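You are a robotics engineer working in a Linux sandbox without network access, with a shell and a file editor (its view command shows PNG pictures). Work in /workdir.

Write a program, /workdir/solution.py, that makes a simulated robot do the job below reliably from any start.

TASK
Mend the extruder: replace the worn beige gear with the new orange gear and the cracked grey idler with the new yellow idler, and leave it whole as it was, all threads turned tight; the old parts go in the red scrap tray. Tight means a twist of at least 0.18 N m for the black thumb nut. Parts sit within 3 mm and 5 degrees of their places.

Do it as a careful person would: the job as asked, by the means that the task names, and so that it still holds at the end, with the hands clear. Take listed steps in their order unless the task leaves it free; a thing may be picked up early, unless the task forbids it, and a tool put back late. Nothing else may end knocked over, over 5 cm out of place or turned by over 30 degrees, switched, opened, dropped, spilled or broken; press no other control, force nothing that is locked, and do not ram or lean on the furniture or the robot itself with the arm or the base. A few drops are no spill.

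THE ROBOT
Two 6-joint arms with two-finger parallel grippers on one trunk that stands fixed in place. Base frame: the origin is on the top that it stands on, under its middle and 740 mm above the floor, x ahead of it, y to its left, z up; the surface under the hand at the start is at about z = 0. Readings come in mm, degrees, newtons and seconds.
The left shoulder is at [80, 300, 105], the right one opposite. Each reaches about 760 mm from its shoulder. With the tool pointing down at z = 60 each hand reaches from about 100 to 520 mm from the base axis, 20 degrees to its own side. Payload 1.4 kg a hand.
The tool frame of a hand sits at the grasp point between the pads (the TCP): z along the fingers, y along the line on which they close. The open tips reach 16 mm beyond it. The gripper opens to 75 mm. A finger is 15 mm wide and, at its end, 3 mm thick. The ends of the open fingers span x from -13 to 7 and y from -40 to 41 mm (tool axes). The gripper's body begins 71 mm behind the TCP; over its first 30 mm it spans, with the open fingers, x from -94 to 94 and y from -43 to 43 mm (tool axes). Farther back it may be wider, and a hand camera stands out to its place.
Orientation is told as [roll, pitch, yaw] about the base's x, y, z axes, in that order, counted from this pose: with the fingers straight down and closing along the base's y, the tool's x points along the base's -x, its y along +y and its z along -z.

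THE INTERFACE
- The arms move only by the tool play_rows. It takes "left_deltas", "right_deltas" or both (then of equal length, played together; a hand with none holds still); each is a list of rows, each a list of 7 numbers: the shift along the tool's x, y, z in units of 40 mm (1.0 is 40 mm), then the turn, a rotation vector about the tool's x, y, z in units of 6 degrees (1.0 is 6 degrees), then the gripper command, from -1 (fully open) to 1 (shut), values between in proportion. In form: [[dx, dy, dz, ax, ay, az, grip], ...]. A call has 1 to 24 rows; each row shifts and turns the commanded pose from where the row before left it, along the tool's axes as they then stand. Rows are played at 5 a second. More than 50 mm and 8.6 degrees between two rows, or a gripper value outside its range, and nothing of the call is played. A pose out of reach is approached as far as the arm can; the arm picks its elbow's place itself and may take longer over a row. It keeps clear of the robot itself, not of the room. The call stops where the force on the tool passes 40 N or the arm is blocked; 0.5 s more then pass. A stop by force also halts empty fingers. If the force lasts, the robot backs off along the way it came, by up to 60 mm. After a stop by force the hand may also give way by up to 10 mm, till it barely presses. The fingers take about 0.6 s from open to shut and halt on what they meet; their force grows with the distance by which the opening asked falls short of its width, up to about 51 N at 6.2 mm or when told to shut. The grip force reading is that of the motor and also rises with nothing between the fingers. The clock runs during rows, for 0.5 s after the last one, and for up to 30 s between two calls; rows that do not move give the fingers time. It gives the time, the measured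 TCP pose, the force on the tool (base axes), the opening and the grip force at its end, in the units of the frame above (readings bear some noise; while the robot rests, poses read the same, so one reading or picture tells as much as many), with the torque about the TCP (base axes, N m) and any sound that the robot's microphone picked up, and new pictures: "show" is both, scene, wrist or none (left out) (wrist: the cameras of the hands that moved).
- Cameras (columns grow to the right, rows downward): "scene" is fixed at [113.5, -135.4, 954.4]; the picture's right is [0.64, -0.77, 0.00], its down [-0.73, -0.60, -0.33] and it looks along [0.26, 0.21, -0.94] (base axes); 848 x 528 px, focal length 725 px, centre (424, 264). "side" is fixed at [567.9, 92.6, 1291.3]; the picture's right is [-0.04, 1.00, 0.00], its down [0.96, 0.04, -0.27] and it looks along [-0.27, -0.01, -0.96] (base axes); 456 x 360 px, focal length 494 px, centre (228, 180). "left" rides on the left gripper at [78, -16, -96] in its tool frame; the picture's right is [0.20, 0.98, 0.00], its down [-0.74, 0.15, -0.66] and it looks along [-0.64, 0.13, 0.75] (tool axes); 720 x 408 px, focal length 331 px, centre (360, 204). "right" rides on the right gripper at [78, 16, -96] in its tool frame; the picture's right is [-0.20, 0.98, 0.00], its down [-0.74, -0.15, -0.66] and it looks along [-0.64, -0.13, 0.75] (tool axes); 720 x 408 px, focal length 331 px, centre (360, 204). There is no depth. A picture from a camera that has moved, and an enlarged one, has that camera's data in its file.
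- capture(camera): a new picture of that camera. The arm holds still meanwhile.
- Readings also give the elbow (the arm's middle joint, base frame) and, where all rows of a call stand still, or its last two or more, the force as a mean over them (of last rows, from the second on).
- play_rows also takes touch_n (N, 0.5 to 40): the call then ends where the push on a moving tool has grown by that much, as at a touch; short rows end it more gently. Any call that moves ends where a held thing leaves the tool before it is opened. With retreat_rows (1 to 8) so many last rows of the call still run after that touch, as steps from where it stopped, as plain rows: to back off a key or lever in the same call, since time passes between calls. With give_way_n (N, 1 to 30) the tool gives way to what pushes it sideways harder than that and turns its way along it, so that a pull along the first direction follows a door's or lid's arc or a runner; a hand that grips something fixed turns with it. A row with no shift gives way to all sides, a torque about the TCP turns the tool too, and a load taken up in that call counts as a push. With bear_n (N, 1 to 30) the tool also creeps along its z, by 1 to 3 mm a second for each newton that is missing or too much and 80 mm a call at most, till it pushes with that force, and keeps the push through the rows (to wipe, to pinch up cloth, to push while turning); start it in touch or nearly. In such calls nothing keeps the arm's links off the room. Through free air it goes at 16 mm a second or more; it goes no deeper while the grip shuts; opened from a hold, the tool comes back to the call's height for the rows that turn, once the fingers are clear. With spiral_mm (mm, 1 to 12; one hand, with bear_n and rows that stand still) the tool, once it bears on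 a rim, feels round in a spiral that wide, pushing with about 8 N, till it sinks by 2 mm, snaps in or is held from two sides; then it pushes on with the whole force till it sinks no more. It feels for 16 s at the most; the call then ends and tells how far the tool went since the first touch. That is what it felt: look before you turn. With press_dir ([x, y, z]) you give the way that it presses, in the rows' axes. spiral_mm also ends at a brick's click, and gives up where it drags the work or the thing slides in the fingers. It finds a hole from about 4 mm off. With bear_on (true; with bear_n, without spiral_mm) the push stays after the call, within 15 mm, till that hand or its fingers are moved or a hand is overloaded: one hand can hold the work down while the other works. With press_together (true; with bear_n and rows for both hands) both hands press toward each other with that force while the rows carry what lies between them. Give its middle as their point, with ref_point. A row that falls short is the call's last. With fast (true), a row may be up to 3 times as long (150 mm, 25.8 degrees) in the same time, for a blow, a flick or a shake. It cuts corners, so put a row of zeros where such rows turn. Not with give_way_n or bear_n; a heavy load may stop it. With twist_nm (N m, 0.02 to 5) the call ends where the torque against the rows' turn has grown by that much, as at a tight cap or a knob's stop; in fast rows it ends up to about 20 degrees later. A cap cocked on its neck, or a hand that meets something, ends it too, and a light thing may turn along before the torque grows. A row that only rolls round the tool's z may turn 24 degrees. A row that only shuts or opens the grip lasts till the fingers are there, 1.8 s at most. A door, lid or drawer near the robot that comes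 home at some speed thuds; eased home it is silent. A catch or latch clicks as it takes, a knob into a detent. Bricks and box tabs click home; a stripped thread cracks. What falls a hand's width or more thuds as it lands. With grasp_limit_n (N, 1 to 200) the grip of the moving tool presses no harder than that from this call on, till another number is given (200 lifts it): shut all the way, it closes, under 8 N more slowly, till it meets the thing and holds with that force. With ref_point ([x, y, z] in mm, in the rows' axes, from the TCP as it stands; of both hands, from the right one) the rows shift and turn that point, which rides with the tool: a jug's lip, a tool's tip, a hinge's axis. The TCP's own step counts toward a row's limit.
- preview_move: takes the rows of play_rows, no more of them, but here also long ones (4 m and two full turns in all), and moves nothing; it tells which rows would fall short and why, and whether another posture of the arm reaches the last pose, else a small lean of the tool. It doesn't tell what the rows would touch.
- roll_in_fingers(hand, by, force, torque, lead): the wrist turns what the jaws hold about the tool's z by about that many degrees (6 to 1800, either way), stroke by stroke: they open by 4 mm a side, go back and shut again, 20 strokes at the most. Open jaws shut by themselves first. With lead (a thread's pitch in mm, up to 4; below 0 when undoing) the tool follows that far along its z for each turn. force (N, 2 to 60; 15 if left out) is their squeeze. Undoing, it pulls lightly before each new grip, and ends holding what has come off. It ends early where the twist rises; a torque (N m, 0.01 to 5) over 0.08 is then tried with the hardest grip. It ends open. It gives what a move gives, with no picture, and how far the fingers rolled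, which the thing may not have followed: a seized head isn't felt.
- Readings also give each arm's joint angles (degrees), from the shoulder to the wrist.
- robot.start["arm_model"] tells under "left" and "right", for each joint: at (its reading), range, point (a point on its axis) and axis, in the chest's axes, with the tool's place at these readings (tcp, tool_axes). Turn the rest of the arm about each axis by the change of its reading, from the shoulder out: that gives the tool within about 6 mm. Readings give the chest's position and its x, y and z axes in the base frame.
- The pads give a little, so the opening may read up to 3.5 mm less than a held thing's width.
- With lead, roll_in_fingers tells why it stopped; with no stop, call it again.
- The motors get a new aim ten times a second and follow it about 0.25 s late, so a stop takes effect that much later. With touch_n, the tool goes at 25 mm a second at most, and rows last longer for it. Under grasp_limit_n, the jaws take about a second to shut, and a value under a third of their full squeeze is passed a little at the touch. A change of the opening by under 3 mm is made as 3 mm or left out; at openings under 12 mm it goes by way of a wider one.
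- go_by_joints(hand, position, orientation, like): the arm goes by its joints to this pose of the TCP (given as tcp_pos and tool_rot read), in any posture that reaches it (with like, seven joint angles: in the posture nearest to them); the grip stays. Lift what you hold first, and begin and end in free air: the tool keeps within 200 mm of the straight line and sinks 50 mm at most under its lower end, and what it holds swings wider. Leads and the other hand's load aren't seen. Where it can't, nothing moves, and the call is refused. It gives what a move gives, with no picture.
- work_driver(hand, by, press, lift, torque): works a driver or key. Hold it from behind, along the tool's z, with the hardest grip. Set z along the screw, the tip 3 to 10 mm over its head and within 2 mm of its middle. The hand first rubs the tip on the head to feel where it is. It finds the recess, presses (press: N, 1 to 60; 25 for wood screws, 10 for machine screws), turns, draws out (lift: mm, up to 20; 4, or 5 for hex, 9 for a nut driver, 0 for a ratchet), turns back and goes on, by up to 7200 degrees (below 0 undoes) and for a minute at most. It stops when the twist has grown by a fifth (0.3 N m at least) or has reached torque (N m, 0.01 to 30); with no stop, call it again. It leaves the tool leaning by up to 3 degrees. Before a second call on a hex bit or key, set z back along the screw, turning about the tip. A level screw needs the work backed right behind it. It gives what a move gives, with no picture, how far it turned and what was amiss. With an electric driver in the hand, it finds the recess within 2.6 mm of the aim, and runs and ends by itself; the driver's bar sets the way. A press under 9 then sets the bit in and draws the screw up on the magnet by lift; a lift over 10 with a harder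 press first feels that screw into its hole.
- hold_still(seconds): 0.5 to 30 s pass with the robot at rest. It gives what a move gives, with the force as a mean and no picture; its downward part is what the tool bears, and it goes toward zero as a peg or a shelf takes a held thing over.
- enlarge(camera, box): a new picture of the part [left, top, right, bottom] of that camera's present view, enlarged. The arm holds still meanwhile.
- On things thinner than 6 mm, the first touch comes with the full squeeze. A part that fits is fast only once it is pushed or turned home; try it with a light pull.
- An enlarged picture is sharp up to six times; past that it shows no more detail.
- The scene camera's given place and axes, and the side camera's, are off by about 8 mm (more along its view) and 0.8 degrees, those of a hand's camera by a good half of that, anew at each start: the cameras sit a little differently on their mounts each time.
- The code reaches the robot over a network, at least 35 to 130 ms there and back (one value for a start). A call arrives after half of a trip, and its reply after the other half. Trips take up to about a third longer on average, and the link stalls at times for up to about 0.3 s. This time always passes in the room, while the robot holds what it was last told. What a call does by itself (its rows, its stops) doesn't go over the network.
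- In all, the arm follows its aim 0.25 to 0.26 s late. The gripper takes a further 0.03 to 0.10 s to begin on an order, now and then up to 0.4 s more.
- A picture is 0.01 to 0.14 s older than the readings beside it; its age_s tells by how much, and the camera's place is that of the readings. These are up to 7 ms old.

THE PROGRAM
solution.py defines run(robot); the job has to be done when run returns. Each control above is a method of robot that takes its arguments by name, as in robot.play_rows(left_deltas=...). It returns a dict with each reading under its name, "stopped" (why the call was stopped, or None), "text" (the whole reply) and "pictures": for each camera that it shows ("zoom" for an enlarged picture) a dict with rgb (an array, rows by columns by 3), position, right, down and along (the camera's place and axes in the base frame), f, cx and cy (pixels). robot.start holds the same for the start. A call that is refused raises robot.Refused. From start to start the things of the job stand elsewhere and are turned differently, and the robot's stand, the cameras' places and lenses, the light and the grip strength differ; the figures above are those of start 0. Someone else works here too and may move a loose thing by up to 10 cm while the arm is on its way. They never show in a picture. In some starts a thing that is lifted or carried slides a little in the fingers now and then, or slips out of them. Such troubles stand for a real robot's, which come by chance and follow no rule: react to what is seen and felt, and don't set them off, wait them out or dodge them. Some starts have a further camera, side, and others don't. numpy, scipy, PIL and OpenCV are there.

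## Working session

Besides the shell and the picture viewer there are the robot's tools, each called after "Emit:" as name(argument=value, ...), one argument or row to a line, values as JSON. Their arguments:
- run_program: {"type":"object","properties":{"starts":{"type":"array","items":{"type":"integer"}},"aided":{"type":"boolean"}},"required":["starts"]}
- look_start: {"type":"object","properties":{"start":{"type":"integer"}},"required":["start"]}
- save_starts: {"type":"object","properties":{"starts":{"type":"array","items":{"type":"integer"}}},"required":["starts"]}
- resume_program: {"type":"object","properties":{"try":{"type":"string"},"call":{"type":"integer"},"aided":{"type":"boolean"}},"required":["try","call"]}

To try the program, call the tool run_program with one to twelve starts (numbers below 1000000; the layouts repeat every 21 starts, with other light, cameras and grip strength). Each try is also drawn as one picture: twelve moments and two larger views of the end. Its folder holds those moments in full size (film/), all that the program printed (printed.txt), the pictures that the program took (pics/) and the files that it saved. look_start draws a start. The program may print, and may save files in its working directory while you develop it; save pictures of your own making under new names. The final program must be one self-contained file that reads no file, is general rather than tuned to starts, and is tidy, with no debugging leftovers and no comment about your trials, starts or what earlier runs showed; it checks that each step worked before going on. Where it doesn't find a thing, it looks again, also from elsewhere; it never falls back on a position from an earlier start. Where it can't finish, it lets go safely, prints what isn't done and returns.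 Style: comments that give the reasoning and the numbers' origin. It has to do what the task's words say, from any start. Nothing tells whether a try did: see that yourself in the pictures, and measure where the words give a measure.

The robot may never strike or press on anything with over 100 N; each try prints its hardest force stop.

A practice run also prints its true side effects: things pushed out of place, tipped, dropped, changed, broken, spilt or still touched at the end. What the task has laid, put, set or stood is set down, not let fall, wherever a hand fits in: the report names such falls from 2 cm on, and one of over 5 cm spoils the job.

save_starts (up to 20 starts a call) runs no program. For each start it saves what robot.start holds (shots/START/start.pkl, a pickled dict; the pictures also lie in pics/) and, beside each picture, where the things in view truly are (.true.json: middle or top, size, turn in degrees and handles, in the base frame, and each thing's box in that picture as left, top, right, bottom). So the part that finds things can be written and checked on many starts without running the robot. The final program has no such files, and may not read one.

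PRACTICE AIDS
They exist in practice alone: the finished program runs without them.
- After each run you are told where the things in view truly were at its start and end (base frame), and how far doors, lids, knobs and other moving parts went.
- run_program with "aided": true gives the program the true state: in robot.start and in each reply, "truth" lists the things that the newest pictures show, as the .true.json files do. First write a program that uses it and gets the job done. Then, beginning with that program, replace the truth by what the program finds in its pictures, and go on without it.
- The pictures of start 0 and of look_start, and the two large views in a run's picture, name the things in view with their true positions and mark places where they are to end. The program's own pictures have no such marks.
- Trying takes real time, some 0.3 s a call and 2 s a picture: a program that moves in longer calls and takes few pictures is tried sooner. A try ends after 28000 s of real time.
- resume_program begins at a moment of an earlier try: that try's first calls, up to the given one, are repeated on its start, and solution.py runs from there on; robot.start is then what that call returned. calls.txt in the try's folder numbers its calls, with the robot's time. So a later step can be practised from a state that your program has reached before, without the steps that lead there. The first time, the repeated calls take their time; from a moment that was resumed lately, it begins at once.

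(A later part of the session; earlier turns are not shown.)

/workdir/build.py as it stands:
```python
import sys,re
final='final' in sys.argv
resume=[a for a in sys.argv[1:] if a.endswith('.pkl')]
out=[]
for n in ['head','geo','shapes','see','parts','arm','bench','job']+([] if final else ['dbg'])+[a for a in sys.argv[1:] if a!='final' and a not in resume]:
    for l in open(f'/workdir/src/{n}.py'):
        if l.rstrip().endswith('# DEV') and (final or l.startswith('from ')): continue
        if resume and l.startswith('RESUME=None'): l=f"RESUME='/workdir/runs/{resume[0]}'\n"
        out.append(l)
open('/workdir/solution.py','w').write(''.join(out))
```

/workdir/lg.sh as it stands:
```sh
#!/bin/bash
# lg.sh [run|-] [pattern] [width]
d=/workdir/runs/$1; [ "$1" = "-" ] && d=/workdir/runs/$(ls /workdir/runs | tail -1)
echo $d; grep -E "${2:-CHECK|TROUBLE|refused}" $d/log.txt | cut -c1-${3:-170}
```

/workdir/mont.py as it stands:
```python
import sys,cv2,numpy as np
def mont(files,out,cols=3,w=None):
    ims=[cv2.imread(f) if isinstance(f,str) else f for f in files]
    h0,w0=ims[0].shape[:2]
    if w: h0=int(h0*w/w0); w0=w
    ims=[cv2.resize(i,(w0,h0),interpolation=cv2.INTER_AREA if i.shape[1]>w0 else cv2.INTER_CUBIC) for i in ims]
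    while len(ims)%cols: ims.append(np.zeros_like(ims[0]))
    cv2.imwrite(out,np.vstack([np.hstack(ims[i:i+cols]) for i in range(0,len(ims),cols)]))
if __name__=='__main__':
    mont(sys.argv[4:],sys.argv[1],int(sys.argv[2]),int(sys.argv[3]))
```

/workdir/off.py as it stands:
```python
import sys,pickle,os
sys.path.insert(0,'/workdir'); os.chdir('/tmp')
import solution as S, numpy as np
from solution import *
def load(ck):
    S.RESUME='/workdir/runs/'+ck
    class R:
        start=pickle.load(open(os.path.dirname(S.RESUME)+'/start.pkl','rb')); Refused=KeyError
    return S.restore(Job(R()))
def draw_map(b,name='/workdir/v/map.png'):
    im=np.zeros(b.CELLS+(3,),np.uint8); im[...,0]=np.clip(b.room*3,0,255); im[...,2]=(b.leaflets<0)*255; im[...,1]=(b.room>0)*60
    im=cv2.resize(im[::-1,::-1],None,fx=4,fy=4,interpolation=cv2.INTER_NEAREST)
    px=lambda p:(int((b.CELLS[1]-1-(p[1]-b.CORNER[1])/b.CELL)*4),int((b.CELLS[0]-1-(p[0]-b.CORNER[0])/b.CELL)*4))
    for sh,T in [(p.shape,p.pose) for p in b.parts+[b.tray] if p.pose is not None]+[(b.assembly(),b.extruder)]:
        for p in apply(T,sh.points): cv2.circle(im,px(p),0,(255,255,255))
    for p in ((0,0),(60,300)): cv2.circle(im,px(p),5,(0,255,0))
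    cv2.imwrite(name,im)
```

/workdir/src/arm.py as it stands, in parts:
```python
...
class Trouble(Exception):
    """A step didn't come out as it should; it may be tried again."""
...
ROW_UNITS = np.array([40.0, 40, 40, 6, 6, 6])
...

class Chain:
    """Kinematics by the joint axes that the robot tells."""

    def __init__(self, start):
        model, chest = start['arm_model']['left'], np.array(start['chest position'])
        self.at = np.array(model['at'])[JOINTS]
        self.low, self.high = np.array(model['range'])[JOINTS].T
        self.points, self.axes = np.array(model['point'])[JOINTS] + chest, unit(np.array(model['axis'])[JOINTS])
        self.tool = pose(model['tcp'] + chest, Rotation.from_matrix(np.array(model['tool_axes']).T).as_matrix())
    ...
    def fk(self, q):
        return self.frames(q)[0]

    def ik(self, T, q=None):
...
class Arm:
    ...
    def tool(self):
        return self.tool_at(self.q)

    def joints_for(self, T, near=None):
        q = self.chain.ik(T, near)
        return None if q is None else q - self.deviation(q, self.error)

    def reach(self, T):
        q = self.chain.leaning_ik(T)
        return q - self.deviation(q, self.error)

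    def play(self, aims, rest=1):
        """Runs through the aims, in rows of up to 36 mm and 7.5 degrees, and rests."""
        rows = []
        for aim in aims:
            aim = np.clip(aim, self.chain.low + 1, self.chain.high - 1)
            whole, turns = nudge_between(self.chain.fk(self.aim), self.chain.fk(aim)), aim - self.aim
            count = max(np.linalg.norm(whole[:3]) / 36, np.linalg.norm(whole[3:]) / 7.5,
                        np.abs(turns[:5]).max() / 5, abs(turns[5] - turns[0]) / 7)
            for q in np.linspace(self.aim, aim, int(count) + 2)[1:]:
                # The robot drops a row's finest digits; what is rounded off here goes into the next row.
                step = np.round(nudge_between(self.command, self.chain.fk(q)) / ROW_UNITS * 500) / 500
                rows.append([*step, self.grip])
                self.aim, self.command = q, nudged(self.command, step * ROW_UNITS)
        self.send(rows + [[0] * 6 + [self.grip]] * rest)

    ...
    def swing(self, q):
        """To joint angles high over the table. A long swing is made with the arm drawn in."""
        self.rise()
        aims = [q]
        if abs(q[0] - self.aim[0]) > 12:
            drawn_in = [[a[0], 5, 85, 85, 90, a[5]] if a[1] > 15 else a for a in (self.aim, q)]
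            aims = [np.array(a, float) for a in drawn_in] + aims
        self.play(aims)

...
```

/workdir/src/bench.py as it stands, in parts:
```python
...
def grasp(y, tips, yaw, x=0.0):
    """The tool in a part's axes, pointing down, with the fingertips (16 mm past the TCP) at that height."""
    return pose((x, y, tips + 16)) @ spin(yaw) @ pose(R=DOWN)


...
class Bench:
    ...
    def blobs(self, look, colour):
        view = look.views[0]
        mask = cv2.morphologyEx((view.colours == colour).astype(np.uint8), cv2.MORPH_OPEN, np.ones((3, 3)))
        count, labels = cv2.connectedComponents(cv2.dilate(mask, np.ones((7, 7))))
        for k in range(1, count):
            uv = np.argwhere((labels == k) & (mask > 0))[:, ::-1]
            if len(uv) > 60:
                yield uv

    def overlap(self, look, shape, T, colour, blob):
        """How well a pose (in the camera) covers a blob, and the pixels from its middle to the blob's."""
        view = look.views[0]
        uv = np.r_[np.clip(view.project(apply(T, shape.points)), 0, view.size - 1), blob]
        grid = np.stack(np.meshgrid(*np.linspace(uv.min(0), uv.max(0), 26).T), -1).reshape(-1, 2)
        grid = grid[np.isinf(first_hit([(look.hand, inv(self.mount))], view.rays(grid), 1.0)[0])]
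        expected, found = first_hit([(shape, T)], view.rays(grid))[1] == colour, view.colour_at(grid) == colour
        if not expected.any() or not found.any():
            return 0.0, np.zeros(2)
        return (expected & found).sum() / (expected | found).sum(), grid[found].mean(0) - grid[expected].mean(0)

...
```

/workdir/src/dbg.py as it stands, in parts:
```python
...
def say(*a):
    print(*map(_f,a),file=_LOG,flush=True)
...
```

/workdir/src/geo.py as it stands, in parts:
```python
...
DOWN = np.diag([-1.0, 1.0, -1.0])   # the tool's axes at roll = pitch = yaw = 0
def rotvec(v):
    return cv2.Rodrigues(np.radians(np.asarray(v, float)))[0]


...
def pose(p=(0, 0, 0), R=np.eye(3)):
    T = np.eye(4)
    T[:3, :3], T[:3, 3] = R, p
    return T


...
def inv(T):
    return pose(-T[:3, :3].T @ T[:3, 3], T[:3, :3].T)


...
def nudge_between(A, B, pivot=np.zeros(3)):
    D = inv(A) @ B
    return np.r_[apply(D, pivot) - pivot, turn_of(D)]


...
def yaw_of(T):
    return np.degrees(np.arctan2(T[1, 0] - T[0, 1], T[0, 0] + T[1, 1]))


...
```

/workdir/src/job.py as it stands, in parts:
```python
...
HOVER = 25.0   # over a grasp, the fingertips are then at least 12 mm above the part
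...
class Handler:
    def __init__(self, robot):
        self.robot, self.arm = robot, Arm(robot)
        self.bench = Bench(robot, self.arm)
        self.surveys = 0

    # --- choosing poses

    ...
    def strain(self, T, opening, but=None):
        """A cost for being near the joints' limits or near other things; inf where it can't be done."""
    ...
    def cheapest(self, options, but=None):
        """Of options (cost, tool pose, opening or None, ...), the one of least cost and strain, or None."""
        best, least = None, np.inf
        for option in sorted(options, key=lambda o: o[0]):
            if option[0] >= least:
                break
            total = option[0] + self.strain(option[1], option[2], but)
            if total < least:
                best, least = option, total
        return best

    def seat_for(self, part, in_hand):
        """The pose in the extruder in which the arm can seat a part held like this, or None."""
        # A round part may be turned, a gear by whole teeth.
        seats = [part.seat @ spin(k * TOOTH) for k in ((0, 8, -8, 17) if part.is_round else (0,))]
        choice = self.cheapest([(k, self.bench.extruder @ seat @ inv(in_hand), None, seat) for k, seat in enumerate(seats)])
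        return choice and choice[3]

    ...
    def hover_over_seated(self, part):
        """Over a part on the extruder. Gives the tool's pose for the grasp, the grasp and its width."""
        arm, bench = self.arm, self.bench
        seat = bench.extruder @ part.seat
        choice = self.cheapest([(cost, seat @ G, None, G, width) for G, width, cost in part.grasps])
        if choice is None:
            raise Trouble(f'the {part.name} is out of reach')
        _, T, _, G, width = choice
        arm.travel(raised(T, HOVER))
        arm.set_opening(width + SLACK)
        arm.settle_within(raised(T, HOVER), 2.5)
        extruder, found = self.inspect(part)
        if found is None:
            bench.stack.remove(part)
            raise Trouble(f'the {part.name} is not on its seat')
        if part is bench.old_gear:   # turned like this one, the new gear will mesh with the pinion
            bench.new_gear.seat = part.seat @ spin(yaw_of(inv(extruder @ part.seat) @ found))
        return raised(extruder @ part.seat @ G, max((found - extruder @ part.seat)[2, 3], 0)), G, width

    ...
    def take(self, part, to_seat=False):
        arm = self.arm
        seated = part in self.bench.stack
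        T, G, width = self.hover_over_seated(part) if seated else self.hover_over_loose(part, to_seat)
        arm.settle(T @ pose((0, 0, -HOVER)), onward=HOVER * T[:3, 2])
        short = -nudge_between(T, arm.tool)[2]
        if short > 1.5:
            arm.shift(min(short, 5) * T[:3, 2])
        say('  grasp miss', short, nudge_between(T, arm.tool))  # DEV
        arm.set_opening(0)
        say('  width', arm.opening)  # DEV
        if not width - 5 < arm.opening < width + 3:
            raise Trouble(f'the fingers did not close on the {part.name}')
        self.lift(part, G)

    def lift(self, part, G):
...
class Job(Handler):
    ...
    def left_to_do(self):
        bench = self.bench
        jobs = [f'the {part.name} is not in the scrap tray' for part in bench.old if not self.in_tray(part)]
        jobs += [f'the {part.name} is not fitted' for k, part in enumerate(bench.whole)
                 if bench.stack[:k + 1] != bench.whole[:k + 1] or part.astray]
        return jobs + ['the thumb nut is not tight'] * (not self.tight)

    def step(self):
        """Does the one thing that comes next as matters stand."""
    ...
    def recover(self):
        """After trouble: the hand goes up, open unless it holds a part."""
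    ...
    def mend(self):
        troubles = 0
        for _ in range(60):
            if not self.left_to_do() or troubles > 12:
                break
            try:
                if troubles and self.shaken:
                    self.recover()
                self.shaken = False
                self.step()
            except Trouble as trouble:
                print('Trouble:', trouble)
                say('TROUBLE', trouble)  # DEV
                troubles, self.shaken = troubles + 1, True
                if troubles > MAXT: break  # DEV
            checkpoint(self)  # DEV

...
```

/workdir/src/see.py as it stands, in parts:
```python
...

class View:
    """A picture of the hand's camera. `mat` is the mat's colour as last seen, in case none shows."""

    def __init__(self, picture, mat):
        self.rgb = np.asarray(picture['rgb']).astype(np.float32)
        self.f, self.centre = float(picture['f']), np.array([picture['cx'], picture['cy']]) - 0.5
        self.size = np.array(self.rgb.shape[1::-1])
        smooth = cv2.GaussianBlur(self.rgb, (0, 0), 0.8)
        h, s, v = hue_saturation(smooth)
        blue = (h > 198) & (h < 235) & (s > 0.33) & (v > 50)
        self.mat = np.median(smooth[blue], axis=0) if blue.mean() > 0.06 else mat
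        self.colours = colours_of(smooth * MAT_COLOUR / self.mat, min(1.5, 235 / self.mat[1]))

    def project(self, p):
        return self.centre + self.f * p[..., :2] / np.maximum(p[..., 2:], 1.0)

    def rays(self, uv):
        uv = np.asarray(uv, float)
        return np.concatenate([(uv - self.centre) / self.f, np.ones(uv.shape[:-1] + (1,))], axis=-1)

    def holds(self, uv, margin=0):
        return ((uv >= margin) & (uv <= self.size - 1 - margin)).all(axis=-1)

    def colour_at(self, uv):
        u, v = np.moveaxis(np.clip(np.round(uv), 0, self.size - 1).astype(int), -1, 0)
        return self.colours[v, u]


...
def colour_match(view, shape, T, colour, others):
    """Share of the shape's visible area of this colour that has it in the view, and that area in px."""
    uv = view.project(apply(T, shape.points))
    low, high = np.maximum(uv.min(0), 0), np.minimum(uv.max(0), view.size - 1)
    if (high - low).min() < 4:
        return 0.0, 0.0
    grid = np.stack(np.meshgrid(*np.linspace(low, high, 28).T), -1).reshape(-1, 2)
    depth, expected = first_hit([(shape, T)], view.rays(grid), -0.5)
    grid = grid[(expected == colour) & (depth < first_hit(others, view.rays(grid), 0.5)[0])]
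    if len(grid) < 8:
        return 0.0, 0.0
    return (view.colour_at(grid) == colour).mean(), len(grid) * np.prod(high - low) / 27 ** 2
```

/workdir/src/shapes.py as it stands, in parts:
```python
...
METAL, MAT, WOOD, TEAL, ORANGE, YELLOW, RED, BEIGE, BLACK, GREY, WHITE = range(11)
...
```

```bash
cd /workdir && grep -n -B14 -A3 "TROUBLE" runs/021_start2/log.txt | head -30 | cut -c1-900; grep -E "fit .* thumb nut" runs/021_start1/log.txt runs/021_start2/log.txt | cut -c1-150 | head -20; grep -h "LOOK" runs/021_start1/log.txt | tail -4; grep -h "LOOK" runs/021_start2/log.txt | tail -4
```

```text
394-  play 11 [ 0.37  0.34 -0.64 -0.39  0.34 -0.92] [1.6, -2.2, 2.6] -0.06 34.50 None 
395-  play 1 [ 0.37  0.34 -0.64 -0.37  0.32 -0.63] [1.8, -3.4, 2.8] -0.08 34.50 None 
396-  play 2 [-0.01  0.44 -0.69 -0.32  0.31 -0.61] [2.3, -3.5, 2.2] -0.05 74.50 None 
397-  play 10 [-0.55 -0.73 -0.73  0.53 -0.56 -0.6 ] [1.2, 1.1, 2.9] -0.04 74.50 None 
398-LOOK 32 t 445.20 tcp [188.   204.08 135.34]
399-  fit 32 new idler q 0.94 n 221 match 0.95 area 3000 [-0.86 -0.5  -4.98  0.09  3.86  3.32]
400-  fit 32 new idler q 0.73 n 237 match 0.92 area 2953 [ 2.04  0.21 -5.66  0.3  -4.5   3.16]
401-  fit 32 new idler q 0.73 n 237 match 0.92 area 2953 [ -0.6   -0.59  -5.47  -0.12  -3.96 -11.67]
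402-  fit 32 new idler q 0.94 n 221 match 0.95 area 3000 [ -1.51   0.09  -4.92   0.57   3.59 -11.6 ]
403-down on new idler 0.84 [181.61 196.13  -0.89] [108.4    3.63]
404-  play 3 [-0.48 -0.32  0.75 -0.44 -0.47 -0.63] [-1.8, 2.4, -3.7] -0.04 74.50 None 
405-  resync [-0.34 -0.36  0.78  0.33 -0.46 -0.59] None 
406-  play 22 [-0.33  0.17 -0.57 -0.49 -0.02  0.56] [1.9, -0.8, 2.5] 0.09 74.50 None 
407-  play 7 [-0.32  0.04 -6.91  7.02  0.47  0.04] [0.8, -0.9, 1.8] 0.03 74.50 None left hand out of reach, approached as far as the arm can: row 5 (row 5: the arm would meet the robot's body; short by 13.0 mm and 0.0 degrees)
408:TROUBLE the arm was stopped (out of reach)
409-CHECKPOINT call 264 t 454.00 stack ['new gear'] held None real 354.94
410-  play 5 [-0.66 -0.3   1.72 -1.07 -1.48 -1.1 ] [1.8, 1.2, -3.7] -0.07 74.50 None 
411-  resync [-0.54 -0.33  1.19 -0.71 -0.91 -1.  ] None 
412-  play 22 [ 0.62 -0.42  0.86 -0.11  0.57 -0.39] [-3.8, 2.8, -3.4] -0.05 74.50 None 
413-  play 1 [ 0.63 -0.42  0.86 -0.11  0.56 -0.28] [-3.1, 1.7, -3.5] -0.07 74.50 None 
414-  play 2 [ 0.63 -0.42  0.86 -0.11  0.56 -0.28] [-4.3, 1.7, -3.4] -0.06 74.50 None 
415-  play 10 [-0.41 -0.61 -0.65  0.41 -0.65 -0.59] [0.2, 0.2, 3.3] -0.01 74.50 None 
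416-LOOK 33 t 465.80 tcp [186.3  197.76 133.89]
417-  fit 33 new idler q 0.97 n 221 match 0.95 area 3068 [-0.76 -0.65 -4.52 -0.05  2.77  3.49]
418-  fit 33 new idler q 0.75 n 237 match 0.93 area 2984 [ 2.05  0.13 -5.25  0.53 -3.64  3.2 ]
419-  fit 33 new idler q 0.74 n 237 match 0.93 area 2984 [ -0.86  -0.66  -5.21   0.12  -3.47 -11.72]
420-  fit 33 new idler q 0.96 n 221 match 0.95 area 3068 [ -1.38   0.05  -4.48   0.29   2.55 -11.43]
421-down on new idler 0.86 [181.31 196.6   -0.47] [108.57   2.56]
422-  play 3 [-0.31 -0.69  0.99 -0.64 -0.64 -0.59] [-2.0, 3.8, -3.6] -0.07 74.50 None 
423-  resync [-0.33 -0.2   0.82  0.4  -0.7  -0.62] None 
runs/021_start1/log.txt:  fit 11 thumb nut q 0.84 n 192 match 0.99 area 2219 [-0.01 -0.03  0.09  0.68 -0.44 -0.  ]
runs/021_start1/log.txt:  fit 11 thumb nut q 0.84 n 192 match 0.99 area 2225 [ 0.11  0.05 -3.7   0.8  -0.5   0.  ]
runs/021_start1/log.txt:  fit 11 thumb nut q 0.24 n 192 match 0.82 area 2548 [ 0.32  0.32 -1.47  0.35  0.38  0.  ]
runs/021_start1/log.txt:  fit 12 thumb nut q 0.93 n 136 match 1.00 area 3053 [ 0.14 -2.4   1.66  1.76 -0.08  0.  ]
runs/021_start1/log.txt:  fit 46 thumb nut q 1.00 n 97 match 1.00 area 1330 [-0.62 -1.37 -1.55 -2.06 -0.24  0.5 ]
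runs/021_start1/log.txt:  fit 47 thumb nut q 0.75 n 194 match 0.48 area 2447 [ 0.9  -1.03  0.67  2.2   1.43  0.  ]
runs/021_start1/log.txt:  fit 48 thumb nut q 0.00 n 0 match 0.00 area 0 [-0. -0. -0.  0.  0.  0.]
runs/021_start1/log.txt:  fit 48 thumb nut q 1.00 n 96 match 1.00 area 1290 [-0.81 -1.73 -1.75 -1.91  0.55  0.11]
runs/021_start1/log.txt:  fit 49 thumb nut q 0.67 n 194 match 0.51 area 2514 [ 0.79 -1.44  0.61  2.36  0.81  0.  ]
runs/021_start1/log.txt:  fit 50 thumb nut q 0.99 n 96 match 1.00 area 1289 [-0.67 -1.8  -1.78 -2.04  0.6   0.65]
runs/021_start1/log.txt:  fit 51 thumb nut q 0.67 n 194 match 0.42 area 2498 [ 0.61 -1.33  0.7   2.39  0.86 -0.  ]
runs/021_start1/log.txt:  fit 52 thumb nut q 0.00 n 0 match 0.00 area 0 [-0. -0. -0.  0.  0.  0.]
runs/021_start1/log.txt:  fit 52 thumb nut q 1.00 n 97 match 1.00 area 1294 [-0.67 -1.79 -1.77 -1.4  -0.76  0.7 ]
runs/021_start1/log.txt:  fit 53 thumb nut q 0.68 n 194 match 0.54 area 2489 [ 1.04 -1.44  0.84  1.07  2.01  0.  ]
runs/021_start1/log.txt:  fit 54 thumb nut q 1.00 n 97 match 1.00 area 1297 [-0.69 -1.86 -1.79 -2.05 -0.45  0.65]
runs/021_start1/log.txt:  fit 55 thumb nut q 0.66 n 194 match 0.52 area 2479 [ 0.5  -1.54  0.64  1.67  2.05  0.  ]
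runs/021_start2/log.txt:  fit 11 thumb nut q 0.87 n 192 match 1.00 area 2339 [-0.06 -0.1  -0.02  0.65 -0.25  0.  ]
runs/021_start2/log.txt:  fit 11 thumb nut q 0.88 n 192 match 1.00 area 2402 [ 0.05  0.02 -3.79  0.7  -0.47  0.  ]
runs/021_start2/log.txt:  fit 11 thumb nut q 0.21 n 192 match 0.73 area 2748 [-0.1  -0.2   1.11  0.15 -0.16  0.  ]
runs/021_start2/log.txt:  fit 12 thumb nut q 0.91 n 138 match 1.00 area 3168 [ 0.17 -0.66  0.68  2.08  0.08  0.  ]
LOOK 52 t 647.10 tcp [178.86  73.08 132.97]
LOOK 53 t 656.10 tcp [179.33  73.    46.97]
LOOK 54 t 666.80 tcp [178.65  72.79 133.68]
LOOK 55 t 675.80 tcp [178.34  73.88  46.83]
LOOK 33 t 465.80 tcp [186.3  197.76 133.89]
LOOK 34 t 486.70 tcp [186.15 198.73 133.68]
LOOK 35 t 507.80 tcp [186.58 198.56 134.77]
LOOK 36 t 528.50 tcp [185.55 198.24 133.85]
```

```bash
cd /workdir && python3 ov.py 021_start1 46 47 -p && ls runs/021_start2 runs/021_start2/film | head -150 | tr '\n' ' '
```

```text
runs/021_start2: calls.txt ck115.pkl ck126.pkl ck141.pkl ck150.pkl ck165.pkl ck177.pkl ck193.pkl ck206.pkl ck231.pkl ck253.pkl ck264.pkl ck275.pkl ck286.pkl ck297.pkl ck35.pkl film film.png fits002.pkl fits004.pkl fits005.pkl fits006.pkl fits007.pkl fits008.pkl fits009.pkl fits010.pkl fits011.pkl fits012.pkl fits014.pkl fits015.pkl fits017.pkl fits018.pkl fits019.pkl fits020.pkl fits021.pkl fits022.pkl fits023.pkl fits024.pkl fits025.pkl fits026.pkl fits027.pkl fits028.pkl fits029.pkl fits030.pkl fits031.pkl fits032.pkl fits033.pkl fits034.pkl fits035.pkl fits036.pkl log.txt look001.pkl look002.pkl look003.pkl look004.pkl look005.pkl look006.pkl look007.pkl look008.pkl look009.pkl look010.pkl look011.pkl look012.pkl look013.pkl look014.pkl look015.pkl look016.pkl look017.pkl look018.pkl look019.pkl look020.pkl look021.pkl look022.pkl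 look023.pkl look024.pkl look025.pkl look026.pkl look027.pkl look028.pkl look029.pkl look030.pkl look031.pkl look032.pkl look033.pkl look034.pkl look035.pkl look036.pkl pics printed.txt solution.py start.pkl  runs/021_start2/film: 00_0s.png 01_23s.png 02_48s.png 03_72s.png 04_101s.png 05_131s.png 06_176s.png 07_225s.png 08_284s.png 09_355s.png 10_442s.png 11_542s.png 
```

View /workdir/v/m1.png

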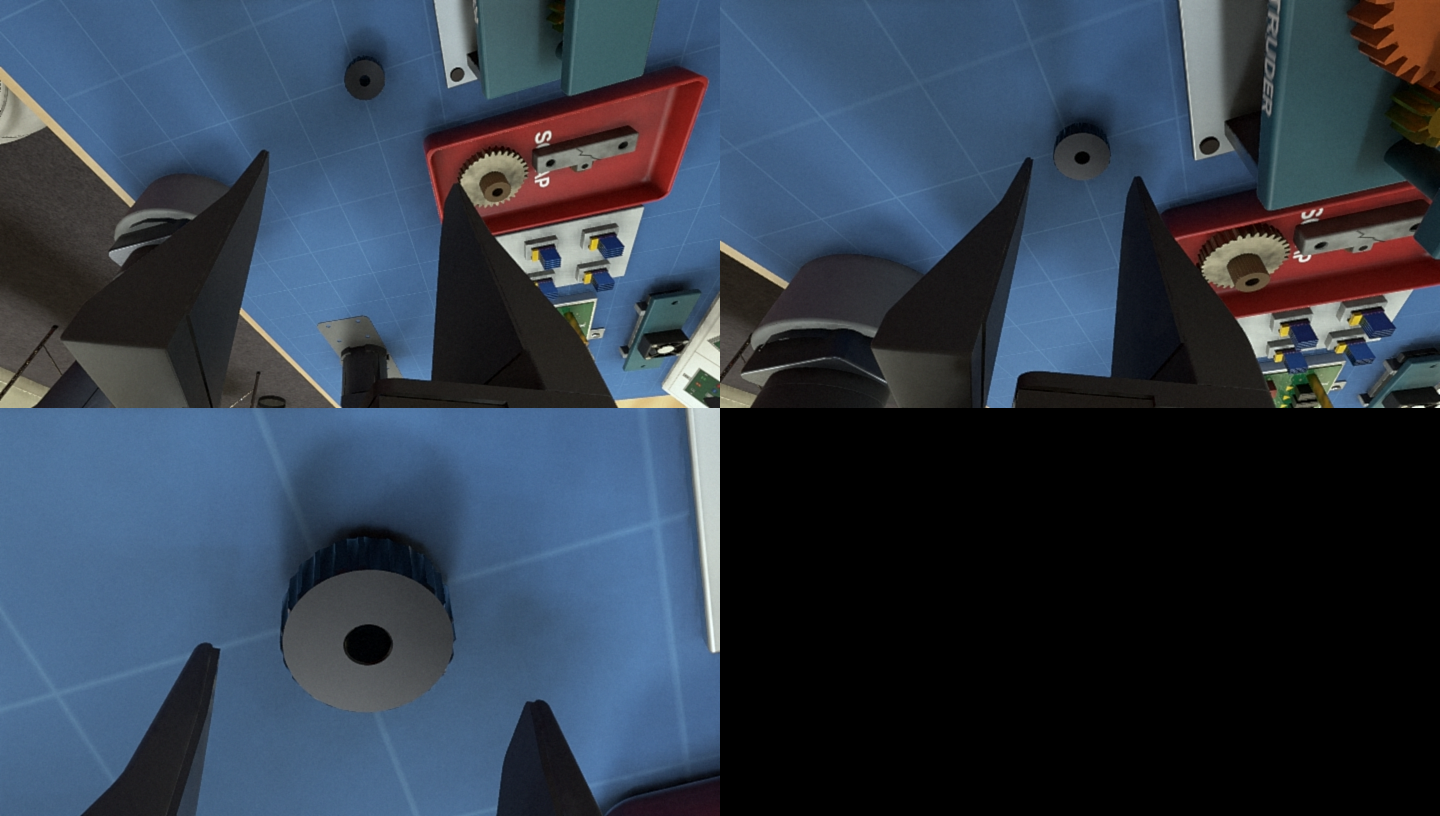

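```bash
cd /workdir && cat > src/exp.py <<'EOF'
def run(robot):
    job=Job(robot); arm=job.arm
    arm.play([np.array([0, 0, 85, 84, 90, 0])])
    out=[]
    import re
    first=True
    for bearing in (0,-40):
      for z in (18,45,80,130):
        for j6 in (-110,-90,-60,-30,0,30,60,90,110):
            def at(r): 
                p=arm.chain.base+rotvec(bearing*Z)@np.array([r,0,0]); return pose(p)@grasp(0,z-16,bearing+j6)
            q0=arm.chain.ik(at(230))
            if q0 is None: continue
            poses=[arm.command]+[arm.chain.fk(q) for q in np.linspace(arm.aim,q0,7)[1:]]+[at(r) for r in range(222,85,-8)]
            rows=[[*(nudge_between(a,b)/ROW_UNITS),-1] for a,b in zip(poses,poses[1:])]
            r=robot.preview_move(left_deltas=rows)
            if first: say(r.keys(), r['text']); first=False
            say(bearing,z,j6,r['text'][:420].replace('\n',' | '))
EOF
python3 build.py exp
```

```text
(no output)
```

Emit:
run_program(
  starts=[2],
)

```text
start 2: the program ran to its end; ended at 8 s after 73 calls; force stops 0; side effects: none; picture: runs/022_start2/film.png
truly, at the start (base frame, mm): orange gear middle [385.0, 367.0, 12.0], turned 142.0 degrees; yellow idler middle [167.0, 200.0, 6.0], turned 19.0 degrees; extruder cover middle [280.0, 120.0, 84.0], turned -90.0 degrees; black thumb nut middle [280.0, 130.0, 94.0], turned -90.0 degrees; worn beige gear middle [280.0, 130.0, 67.0], turned -90.0 degrees; cracked grey idler middle [280.0, 155.0, 73.0], turned -90.0 degrees; red scrap tray top [295.0, -28.0, 4.0], turned -90.0 degrees; fan bridge middle [425.0, -330.0, 23.0], turned -90.0 degrees; bridge rest middle [425.0, -330.0, 6.0], turned -90.0 degrees; spares board middle [295.0, 280.0, 11.0], turned -90.0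 degrees; stepper driver middle [340.0, -178.0, 18.0], turned -90.0 degrees; controller leaflet middle [579.0, -330.0, 133.0], turned -90.0 degrees; stepper driver middle [290.0, -178.0, 18.0], turned -90.0 degrees; stepper driver middle [340.0, -126.0, 18.0], turned -90.0 degrees; driver holder middle [290.0, -152.0, 6.0], turned -90.0 degrees; stepper driver middle [290.0, -126.0, 18.0], turned -90.0 degrees
truly, at the end (base frame, mm): orange gear middle [385.0, 367.0, 12.0], turned 142.0 degrees; yellow idler middle [167.0, 200.0, 6.0], turned 19.0 degrees; extruder cover middle [280.0, 120.0, 84.0], turned -90.0 degrees; black thumb nut middle [280.0, 130.0, 94.0], turned -90.0 degrees; worn beige gear middle [280.0, 130.0, 67.0], turned -90.0 degrees; cracked grey idler middle [280.0, 155.0, 73.0], turned -90.0 degrees; red scrap tray top [295.0, -28.0, 4.0], turned -90.0 degrees; fan bridge middle [425.0, -330.0, 23.0], turned -90.0 degrees; bridge rest middle [425.0, -330.0, 6.0], turned -90.0 degrees; stepper driver middle [340.0, -178.0, 18.0], turned -90.0 degrees; controller leaflet middle [579.0, -330.0, 133.0], turned -90.0 degrees; stepper driver middle [290.0, -178.0, 18.0], turned -90.0 degrees; stepper driver middle [340.0, -126.0, 18.0], turned -90.0 degrees; spares board middle [295.0, 280.0, 11.0], turned -90.0 degrees; driver holder middle [290.0, -152.0, 6.0], turned -90.0 degrees; stepper driver middle [290.0, -126.0, 18.0], turned -90.0 degrees
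```

```bash
cd /workdir && head -c 1800 runs/022_start2/log.txt; echo; echo ....; python3 - <<'EOF'
import re
for l in open('/workdir/runs/022_start2/log.txt'):
    m=re.match(r'(-?\d+) (\d+) (-?\d+) (.*)',l)
    if m:
        k=re.search(r'rows? (\d+)',m[4]); why=re.search(r'row \d+: ([^;]*)',m[4])
        print(m[1],m[2],m[3],k and 222-8*(int(k[1])-7), why and why[1][:40], end=' || ' if m[3]!='110' else '\n')
EOF
```

```text
  play 7 [ 0.02  0.75 -0.93 -0.63 -0.5   0.51] [5.3, -1.0, 3.3] 0.05 75.00 None 
dict_keys(['stopped', 'text', 'left hand would fall short', 'pictures']) left hand would fall short: row 18, 19, 20, 21, 22, 23, 24 (row 18: the arm would meet the robot's body; short by 5.0 mm and 0.0 degrees; no clear posture reaches the last pose from here)
0 18 -110 left hand would fall short: row 18, 19, 20, 21, 22, 23, 24 (row 18: the arm would meet the robot's body; short by 5.0 mm and 0.0 degrees; no clear posture reaches the last pose from here)
0 18 -90 left hand would fall short: row 20, 21, 22, 23, 24 (row 20: the arm would meet the robot's body; short by 9.0 mm and 0.0 degrees; no clear posture reaches the last pose from here)
0 18 -60 left hand would fall short: row 21, 22, 23, 24 (row 21: the arm would meet the robot's body; short by 8.0 mm and 0.0 degrees; no clear posture reaches the last pose from here; it does with the tool turned by [8.0, 29.0, 0.0] degrees about the base axes)
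0 18 -30 left hand would fall short: row 16, 17, 18, 19, 20, 21, 22, 23, 24 (row 16: the arm would meet the robot's body; short by 6.0 mm and 0.0 degrees; no clear posture reaches the last pose from here; it does with the tool turned by [-26.0, 15.0, 0.0] degrees about the base axes)
0 18 0 left hand would fall short: row 15, 16, 17, 18, 19, 20, 21, 22, 23, 24 (row 15: the arm would meet the robot's body; short by 6.0 mm and 0.0 degrees; no clear posture reaches the last pose from here; it does with the tool turned by [21.0, 21.0, 0.0] degrees about the base axes)
0 18 30 left hand would fall short: row 22, 23, 24 (row 22: the arm would meet the robot's body; short by 5.0 mm and 0.0 degrees; no clear posture reaches the last pose from here; it does with the tool turned by [-8.0, 13.0, 0.0] degrees
....
0 18 -110 134 the arm would meet the robot's body || 0 18 -90 118 the arm would meet the robot's body || 0 18 -60 110 the arm would meet the robot's body || 0 18 -30 150 the arm would meet the robot's body || 0 18 0 158 the arm would meet the robot's body || 0 18 30 102 the arm would meet the robot's body || 0 18 60 110 the arm would meet the robot's body || 0 18 90 126 the arm would meet the robot's body || 0 18 110 134 the arm would meet the robot's body
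0 45 -110 134 the arm would meet the robot's body || 0 45 -90 126 the arm would meet the robot's body || 0 45 -60 110 the arm would meet the robot's body || 0 45 -30 142 the arm would meet the robot's body || 0 45 0 150 the arm would meet the robot's body || 0 45 30 None None || 0 45 60 110 the arm would meet the robot's body || 0 45 90 126 the arm would meet the robot's body || 0 45 110 134 the arm would meet the robot's body
0 80 -110 126 the arm would meet the robot's body || 0 80 -90 110 the arm would meet the robot's body || 0 80 -60 110 the arm would meet the robot's body || 0 80 -30 110 the arm would meet the robot's body || 0 80 0 118 the arm would meet the robot's body || 0 80 30 None None || 0 80 60 110 the arm would meet the robot's body || 0 80 90 110 the arm would meet the robot's body || 0 80 110 126 the arm would meet the robot's body
0 130 -110 110 joint 4 at its end (1 is at the shoulder || 0 130 -90 102 the arm would meet the robot's body || 0 130 -60 94 the arm would meet the robot's body || 0 130 -30 None None || 0 130 0 None None || 0 130 30 None None || 0 130 60 94 the arm would meet the robot's body || 0 130 90 102 the arm would meet the robot's body || 0 130 110 110 joint 4 at its end (1 is at the shoulder
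-40 18 -110 150 the arm would meet the robot's body || -40 18 -90 142 the arm would meet the robot's body || -40 18 -60 126 the arm would meet the robot's body || -40 18 -30 150 the arm would meet the robot's body || -40 18 0 158 the arm would meet the robot's body || -40 18 30 102 the arm would meet the robot's body || -40 18 60 110 the arm would meet the robot's body || -40 18 90 126 the arm would meet the robot's body || -40 18 110 134 the arm would meet the robot's body
-40 45 -110 134 the arm would meet the robot's body || -40 45 -90 126 the arm would meet the robot's body || -40 45 -60 110 the arm would meet the robot's body || -40 45 -30 142 the arm would meet the robot's body || -40 45 0 150 the arm would meet the robot's body || -40 45 30 None None || -40 45 60 110 the arm would meet the robot's body || -40 45 90 126 the arm would meet the robot's body || -40 45 110 134 the arm would meet the robot's body
-40 80 -110 126 the arm would meet the robot's body || -40 80 -90 110 the arm would meet the robot's body || -40 80 -60 110 the arm would meet the robot's body || -40 80 -30 110 the arm would meet the robot's body || -40 80 0 118 the arm would meet the robot's body || -40 80 30 None None || -40 80 60 102 the arm would meet the robot's body || -40 80 90 110 the arm would meet the robot's body || -40 80 110 126 the arm would meet the robot's body
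-40 130 -110 110 joint 4 at its end (1 is at the shoulder || -40 130 -90 102 the arm would meet the robot's body || -40 130 -60 94 the arm would meet the robot's body || -40 130 -30 None None || -40 130 0 None None || -40 130 30 None None || -40 130 60 94 the arm would meet the robot's body || -40 130 90 102 the arm would meet the robot's body || -40 130 110 110 joint 4 at its end (1 is at the shoulder
```

```bash
cd /workdir && python3 build.py && cat > /tmp/a.py <<'EOF'
import sys; sys.path.insert(0,'/workdir')
from off import *
j=load('021_start2/ck264.pkl'); a=j.arm; b=j.bench
print(a.q,a.aim,a.error, a.chain.fk(a.q)[:3,3], a.tool[:3,3], yaw_of(a.tool@pose(R=DOWN)))
p=b.new_idler; print(p.pose)
for G,w,c in p.grasps:
    T=p.pose@G; print(a.joints_for(T), j.strain(T,w+16,p), j.seat_for(p,inv(G)) is not None)
print(a.chain.points,a.chain.axes)
EOF
python3 /tmp/a.py; sed -n 262,266p runs/021_start2/calls.txt | cut -c1-300
```

```text
[  54.44  -33.33  135.93   79.65   91.63 -105.01] [  54.44  -33.33  135.93   79.65   91.63 -105.01] [-0.34  0.39 -1.59 -3.37 -1.88 -1.93  0.33 -0.  ] [173.7 222.4  91.5] [182.24 201.94  97.53] -161.03889947830743
[[ -0.32  -0.95  -0.02 181.61]
 [  0.95  -0.32   0.06 196.13]
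 [ -0.06   0.     1.    -0.89]
 [  0.     0.     0.     1.  ]]
[ 26.51 -17.13 145.5   53.84  89.15  46.56] 6.363280111090044 True
[  54.58  -30.85  153.06   59.07   90.6  -105.39] 2.099222590537294 True
[ 19.67 -38.33 156.9   64.09  88.88 129.71] inf True
[ 47.87 -11.49 140.42  52.44  90.21 -22.09] 2.088755865246507 False
[[ 60.2 300.   64.1]
 [ 80.2 299.8 105. ]
 [192.1 298.7 344.1]
 [443.9 296.2 357.8]
 [482.1 295.8 283.2]
 [442.  295.9 248.6]] [[ 0.    0.   -1.  ]
 [ 0.01  1.    0.  ]
 [ 0.01  1.    0.  ]
 [ 0.01  1.    0.  ]
 [ 1.   -0.01 -0.02]
 [ 0.02  0.01  1.  ]]
262 447.4 s go_by_joints
263 452.4 s play_rows
264 454.0 s play_rows
265 455.6 s play_rows
266 456.4 s go_by_joints
```

```bash
cd /workdir && python3 - <<'EOF'
import re
def sub(f,a,b,n=1):
    s=open(f).read(); assert s.count(a)>=1,(f,a); 
    if n==1: assert s.count(a)==1,(f,a,s.count(a))
    open(f,'w').write(s.replace(a,b))
sub('src/arm.py','''    def play(self, aims, rest=1):''','''    def keeps_clear(self, T):
        """Asks the robot whether the tool can come down to a pose, and 8 mm round it, without meeting its body."""
        ends = [self.reach(pose(shift) @ T) for shift in (100 * Z, 25 * Z, -8 * X - 4 * Z, 8 * Y - 4 * Z, -8 * Y - 4 * Z)]
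        aims = [*np.linspace(drawn_in(self.aim), drawn_in(ends[0]), 10), *ends]
        poses = [self.command] + [self.chain.fk(np.clip(q, self.chain.low + 2, self.chain.high - 2)) for q in aims]
        rows = [[*nudge_between(A, B) / ROW_UNITS, -1] for A, B in zip(poses, poses[1:])]
        text = self.robot.preview_move(left_deltas=rows)['text']
        if 'fall short' in text: say('  preview', T[:3, 3], ends[1], text[:200])  # DEV
        return "robot's body" not in text

    def play(self, aims, rest=1):''')
sub('src/arm.py','''            drawn_in = [[a[0], 5, 85, 85, 90, a[5]] if a[1] > 15 else a for a in (self.aim, q)]
            aims = [np.array(a, float) for a in drawn_in] + aims
''','''            aims = [drawn_in(a) if a[1] > 15 else a for a in (self.aim, q)] + aims
''')
sub('src/arm.py','''class Chain:''','''def drawn_in(q):
    """The same bearing and turn of the wrist, with the hand high up and near the arm's foot."""
    return np.array([q[0], 5, 85, 85, 90, q[5]])


class Chain:''')
sub('src/see.py','''class View:''','''def shows_as(classes, colour):
    """Plain colours fall in several classes, with the light and with what their gloss mirrors."""
    plain = {BLACK: (BLACK, GREY), GREY: (BLACK, GREY, BEIGE, WOOD, WHITE), BEIGE: (GREY, BEIGE, WOOD, WHITE)}
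    return np.isin(classes, plain.get(colour, colour))


class View:''')
sub('src/see.py','return (view.colour_at(grid) == colour).mean(),','return shows_as(view.colour_at(grid), colour).mean(),')
sub('src/bench.py','(view.colours == colour).astype(np.uint8)','shows_as(view.colours, colour).astype(np.uint8)')
sub('src/bench.py','[1] == colour, view.colour_at(grid) == colour','[1] == colour, shows_as(view.colour_at(grid), colour)')
sub('src/job.py','''            if total < least:
''','''            total += 5 * sum(np.abs(nudge_between(T, option[1])).max() < 20 for T in self.failed)
            if total < least and self.arm.keeps_clear(option[1]):
''')
sub('src/job.py','''        self.surveys = 0
''','''        self.surveys = 0
        self.failed = []   # poses of the tool that led to trouble, so that the next try is made another way
''')
sub('src/job.py','''        _, T, _, G, width = choice
        back = pose((0, 0, -HOVER))
''','''        _, T, _, G, width = choice
        self.failed.append(T)   # until the part is in hand
        back = pose((0, 0, -HOVER))
''')
sub('src/job.py','''            raise Trouble(f'the fingers did not close on the {part.name}')
''','''            raise Trouble(f'the fingers did not close on the {part.name}')
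        self.failed.clear()
''')
sub('src/job.py','''        troubles = 0
        for _ in range(60):
            if not self.left_to_do() or troubles > 12:
                break
            try:
                if troubles and self.shaken:
                    self.recover()
                self.shaken = False
                self.step()
''','''        troubles, shaken = 0, False
        for _ in range(60):
            if not self.left_to_do() or troubles > 12:
                break
            try:
                if shaken:
                    self.recover()
                shaken = False
                self.step()
''')
sub('src/job.py','troubles, self.shaken = troubles + 1, True','troubles, shaken = troubles + 1, True')
EOF
cat > sub.py <<'EOF'
def sub(f,a,b,n=1):
    f='/workdir/src/'+f+'.py'
    s=open(f).read(); assert s.count(a)>=1,(f,a)
    if n==1: assert s.count(a)==1,(f,a,s.count(a))
    open(f,'w').write(s.replace(a,b))
EOF
python3 build.py 021_start1/ck350.pkl
```

```text
(no output)
```

Emit:
resume_program(
  try="021_start1",
  call=350,
)

```text
start 1: the program ran to its end; ended at 825 s after 129 calls; force stops 0; side effects: none; picture: runs/023_start1/film.png
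truly, at the start (base frame, mm): orange gear middle [411.0, 230.0, 19.0], turned 24.0 degrees; yellow idler middle [378.0, 127.0, 6.0], turned 62.0 degrees; extruder cover middle [280.0, 120.0, 84.0], turned -90.0 degrees; black thumb nut middle [280.0, 130.0, 94.0], turned -90.0 degrees; worn beige gear middle [280.0, 130.0, 67.0], turned -90.0 degrees; cracked grey idler middle [280.0, 155.0, 73.0], turned -90.0 degrees; red scrap tray top [295.0, -28.0, 4.0], turned -90.0 degrees; fan bridge middle [425.0, -330.0, 23.0], turned -90.0 degrees; bridge rest middle [425.0, -330.0, 6.0], turned -90.0 degrees; spares board middle [312.0, 252.0, 11.0], turned -91.0 degrees; stepper driver middle [340.0, -178.0, 18.0], turned -90.0 degrees; controller leaflet middle [579.0, -330.0, 133.0], turned -90.0 degrees; stepper driver middle [290.0, -178.0, 18.0], turned -90.0 degrees; stepper driver middle [340.0, -126.0, 18.0], turned -90.0 degrees; driver holder middle [290.0, -152.0, 6.0], turned -90.0 degrees; stepper driver middle [290.0, -126.0, 18.0], turned -90.0 degrees
truly, at the end (base frame, mm): orange gear middle [280.0, 130.0, 67.0], turned 57.0 degrees; yellow idler middle [280.0, 155.0, 73.0], turned -90.0 degrees; extruder cover middle [280.0, 120.0, 84.0], turned -90.0 degrees; black thumb nut middle [280.0, 130.0, 95.0], turned 68.0 degrees; worn beige gear middle [251.0, -27.0, 16.0], turned -95.0 degrees; cracked grey idler middle [316.0, -27.0, 10.0], turned -90.0 degrees; red scrap tray top [291.0, -28.0, 4.0], turned -90.0 degrees; fan bridge middle [425.0, -330.0, 23.0], turned -90.0 degrees; bridge rest middle [425.0, -330.0, 6.0], turned -90.0 degrees; stepper driver middle [340.0, -178.0, 18.0], turned -90.0 degrees; controller leaflet middle [579.0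, -330.0, 133.0], turned -90.0 degrees; stepper driver middle [290.0, -178.0, 18.0], turned -90.0 degrees; stepper driver middle [340.0, -126.0, 18.0], turned -90.0 degrees; driver holder middle [290.0, -152.0, 6.0], turned -90.0 degrees; motor pinion middle [280.0, 95.0, 60.0], turned to 0.0 degrees (shut 0.0, open 360.0); stepper driver middle [290.0, -126.0, 18.0], turned -90.0 degrees
truly, parts that move: motor pinion turns from 0 (shut) to 360 (open) degrees: 0 at the start, 0 to 0 on the way, 0 at the end
Done.
```

```bash
cd /workdir; ./lg.sh 023_start1 "CHECK|TROUBLE|refused|preview|wind|seated|push|at nut|torque" 170 | head -80
```

```text
/workdir/runs/023_start1
CHECKPOINT call 376 t 609.10 stack ['new gear', 'new idler', 'cover'] held thumb nut real 438.91
  push 11.00 12.32 [  0.19  -0.13 -12.32   0.43   0.09  -0.09] [0.5, 0.3, 2.8]
  push 3.00 4.90 [ 0.04  0.17 -4.9   0.31 -0.11 -0.19] [1.8, 0.5, 4.1]
  push -3.50 4.61 [ 0.13  0.14 -4.6   0.51 -0.12 -0.19] [3.9, 0.4, 10.5]
  push -7.50 4.32 [ 0.12  0.46 -4.32  0.92 -0.04 -0.18] [2.7, 1.6, 13.1]
CHECKPOINT call 396 t 643.00 stack ['new gear', 'new idler', 'cover', 'thumb nut'] held None real 467.69
  seated thumb nut [-0.04  0.24  4.42 -0.73  0.03  0.  ]
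  at nut 4.42 [ 2.14 -0.29 -3.6   0.34  0.23 -0.03]
  at nut 3.86 [ 0.55  0.59 -0.89  0.03  0.05 -0.14]
  at nut 3.29 [ 1.69  0.27 -3.08  0.53  0.12  0.07]
  at nut 2.73 [ 1.84  0.43 -3.87  0.23  0.14  0.16]
  at nut 2.17 [ 0.99 -0.28 -2.87  0.24  0.14  0.06]
  at nut 1.61 [ 0.93 -0.16 -2.46  0.23  0.04 -0.14]
  at nut 1.04 [ 1.4  -0.   -2.65  0.13  0.14  0.06]
  at nut 0.48 [ 1.23  0.16 -3.25  0.24  0.14  0.16]
  at nut -0.08 [ 0.67 -0.32 -1.59  0.24  0.14 -0.04]
  play 23 [ -8.89  10.07 -12.73   1.3   -0.24  97.99] [0.2, 0.5, -0.7] -0.32 23.40 stopped in row 13 (left hand): the torque grew by the amount asked; the commanded pose 
  wind 0.10 0.04 93.60 23.10
  wind -0.18 0.34 93.69 23.10
  wind -1.87 0.50 93.67 23.10
  wind -3.93 0.53 93.73 23.10
  seated thumb nut [ 0.06 -0.29 -0.35  0.62  0.82  0.  ]
CHECKPOINT call 476 t 819.90 stack ['new gear', 'new idler', 'cover', 'thumb nut'] held None real 614.61
```

```bash
cd /workdir && python3 build.py
```

```text
(no output)
```

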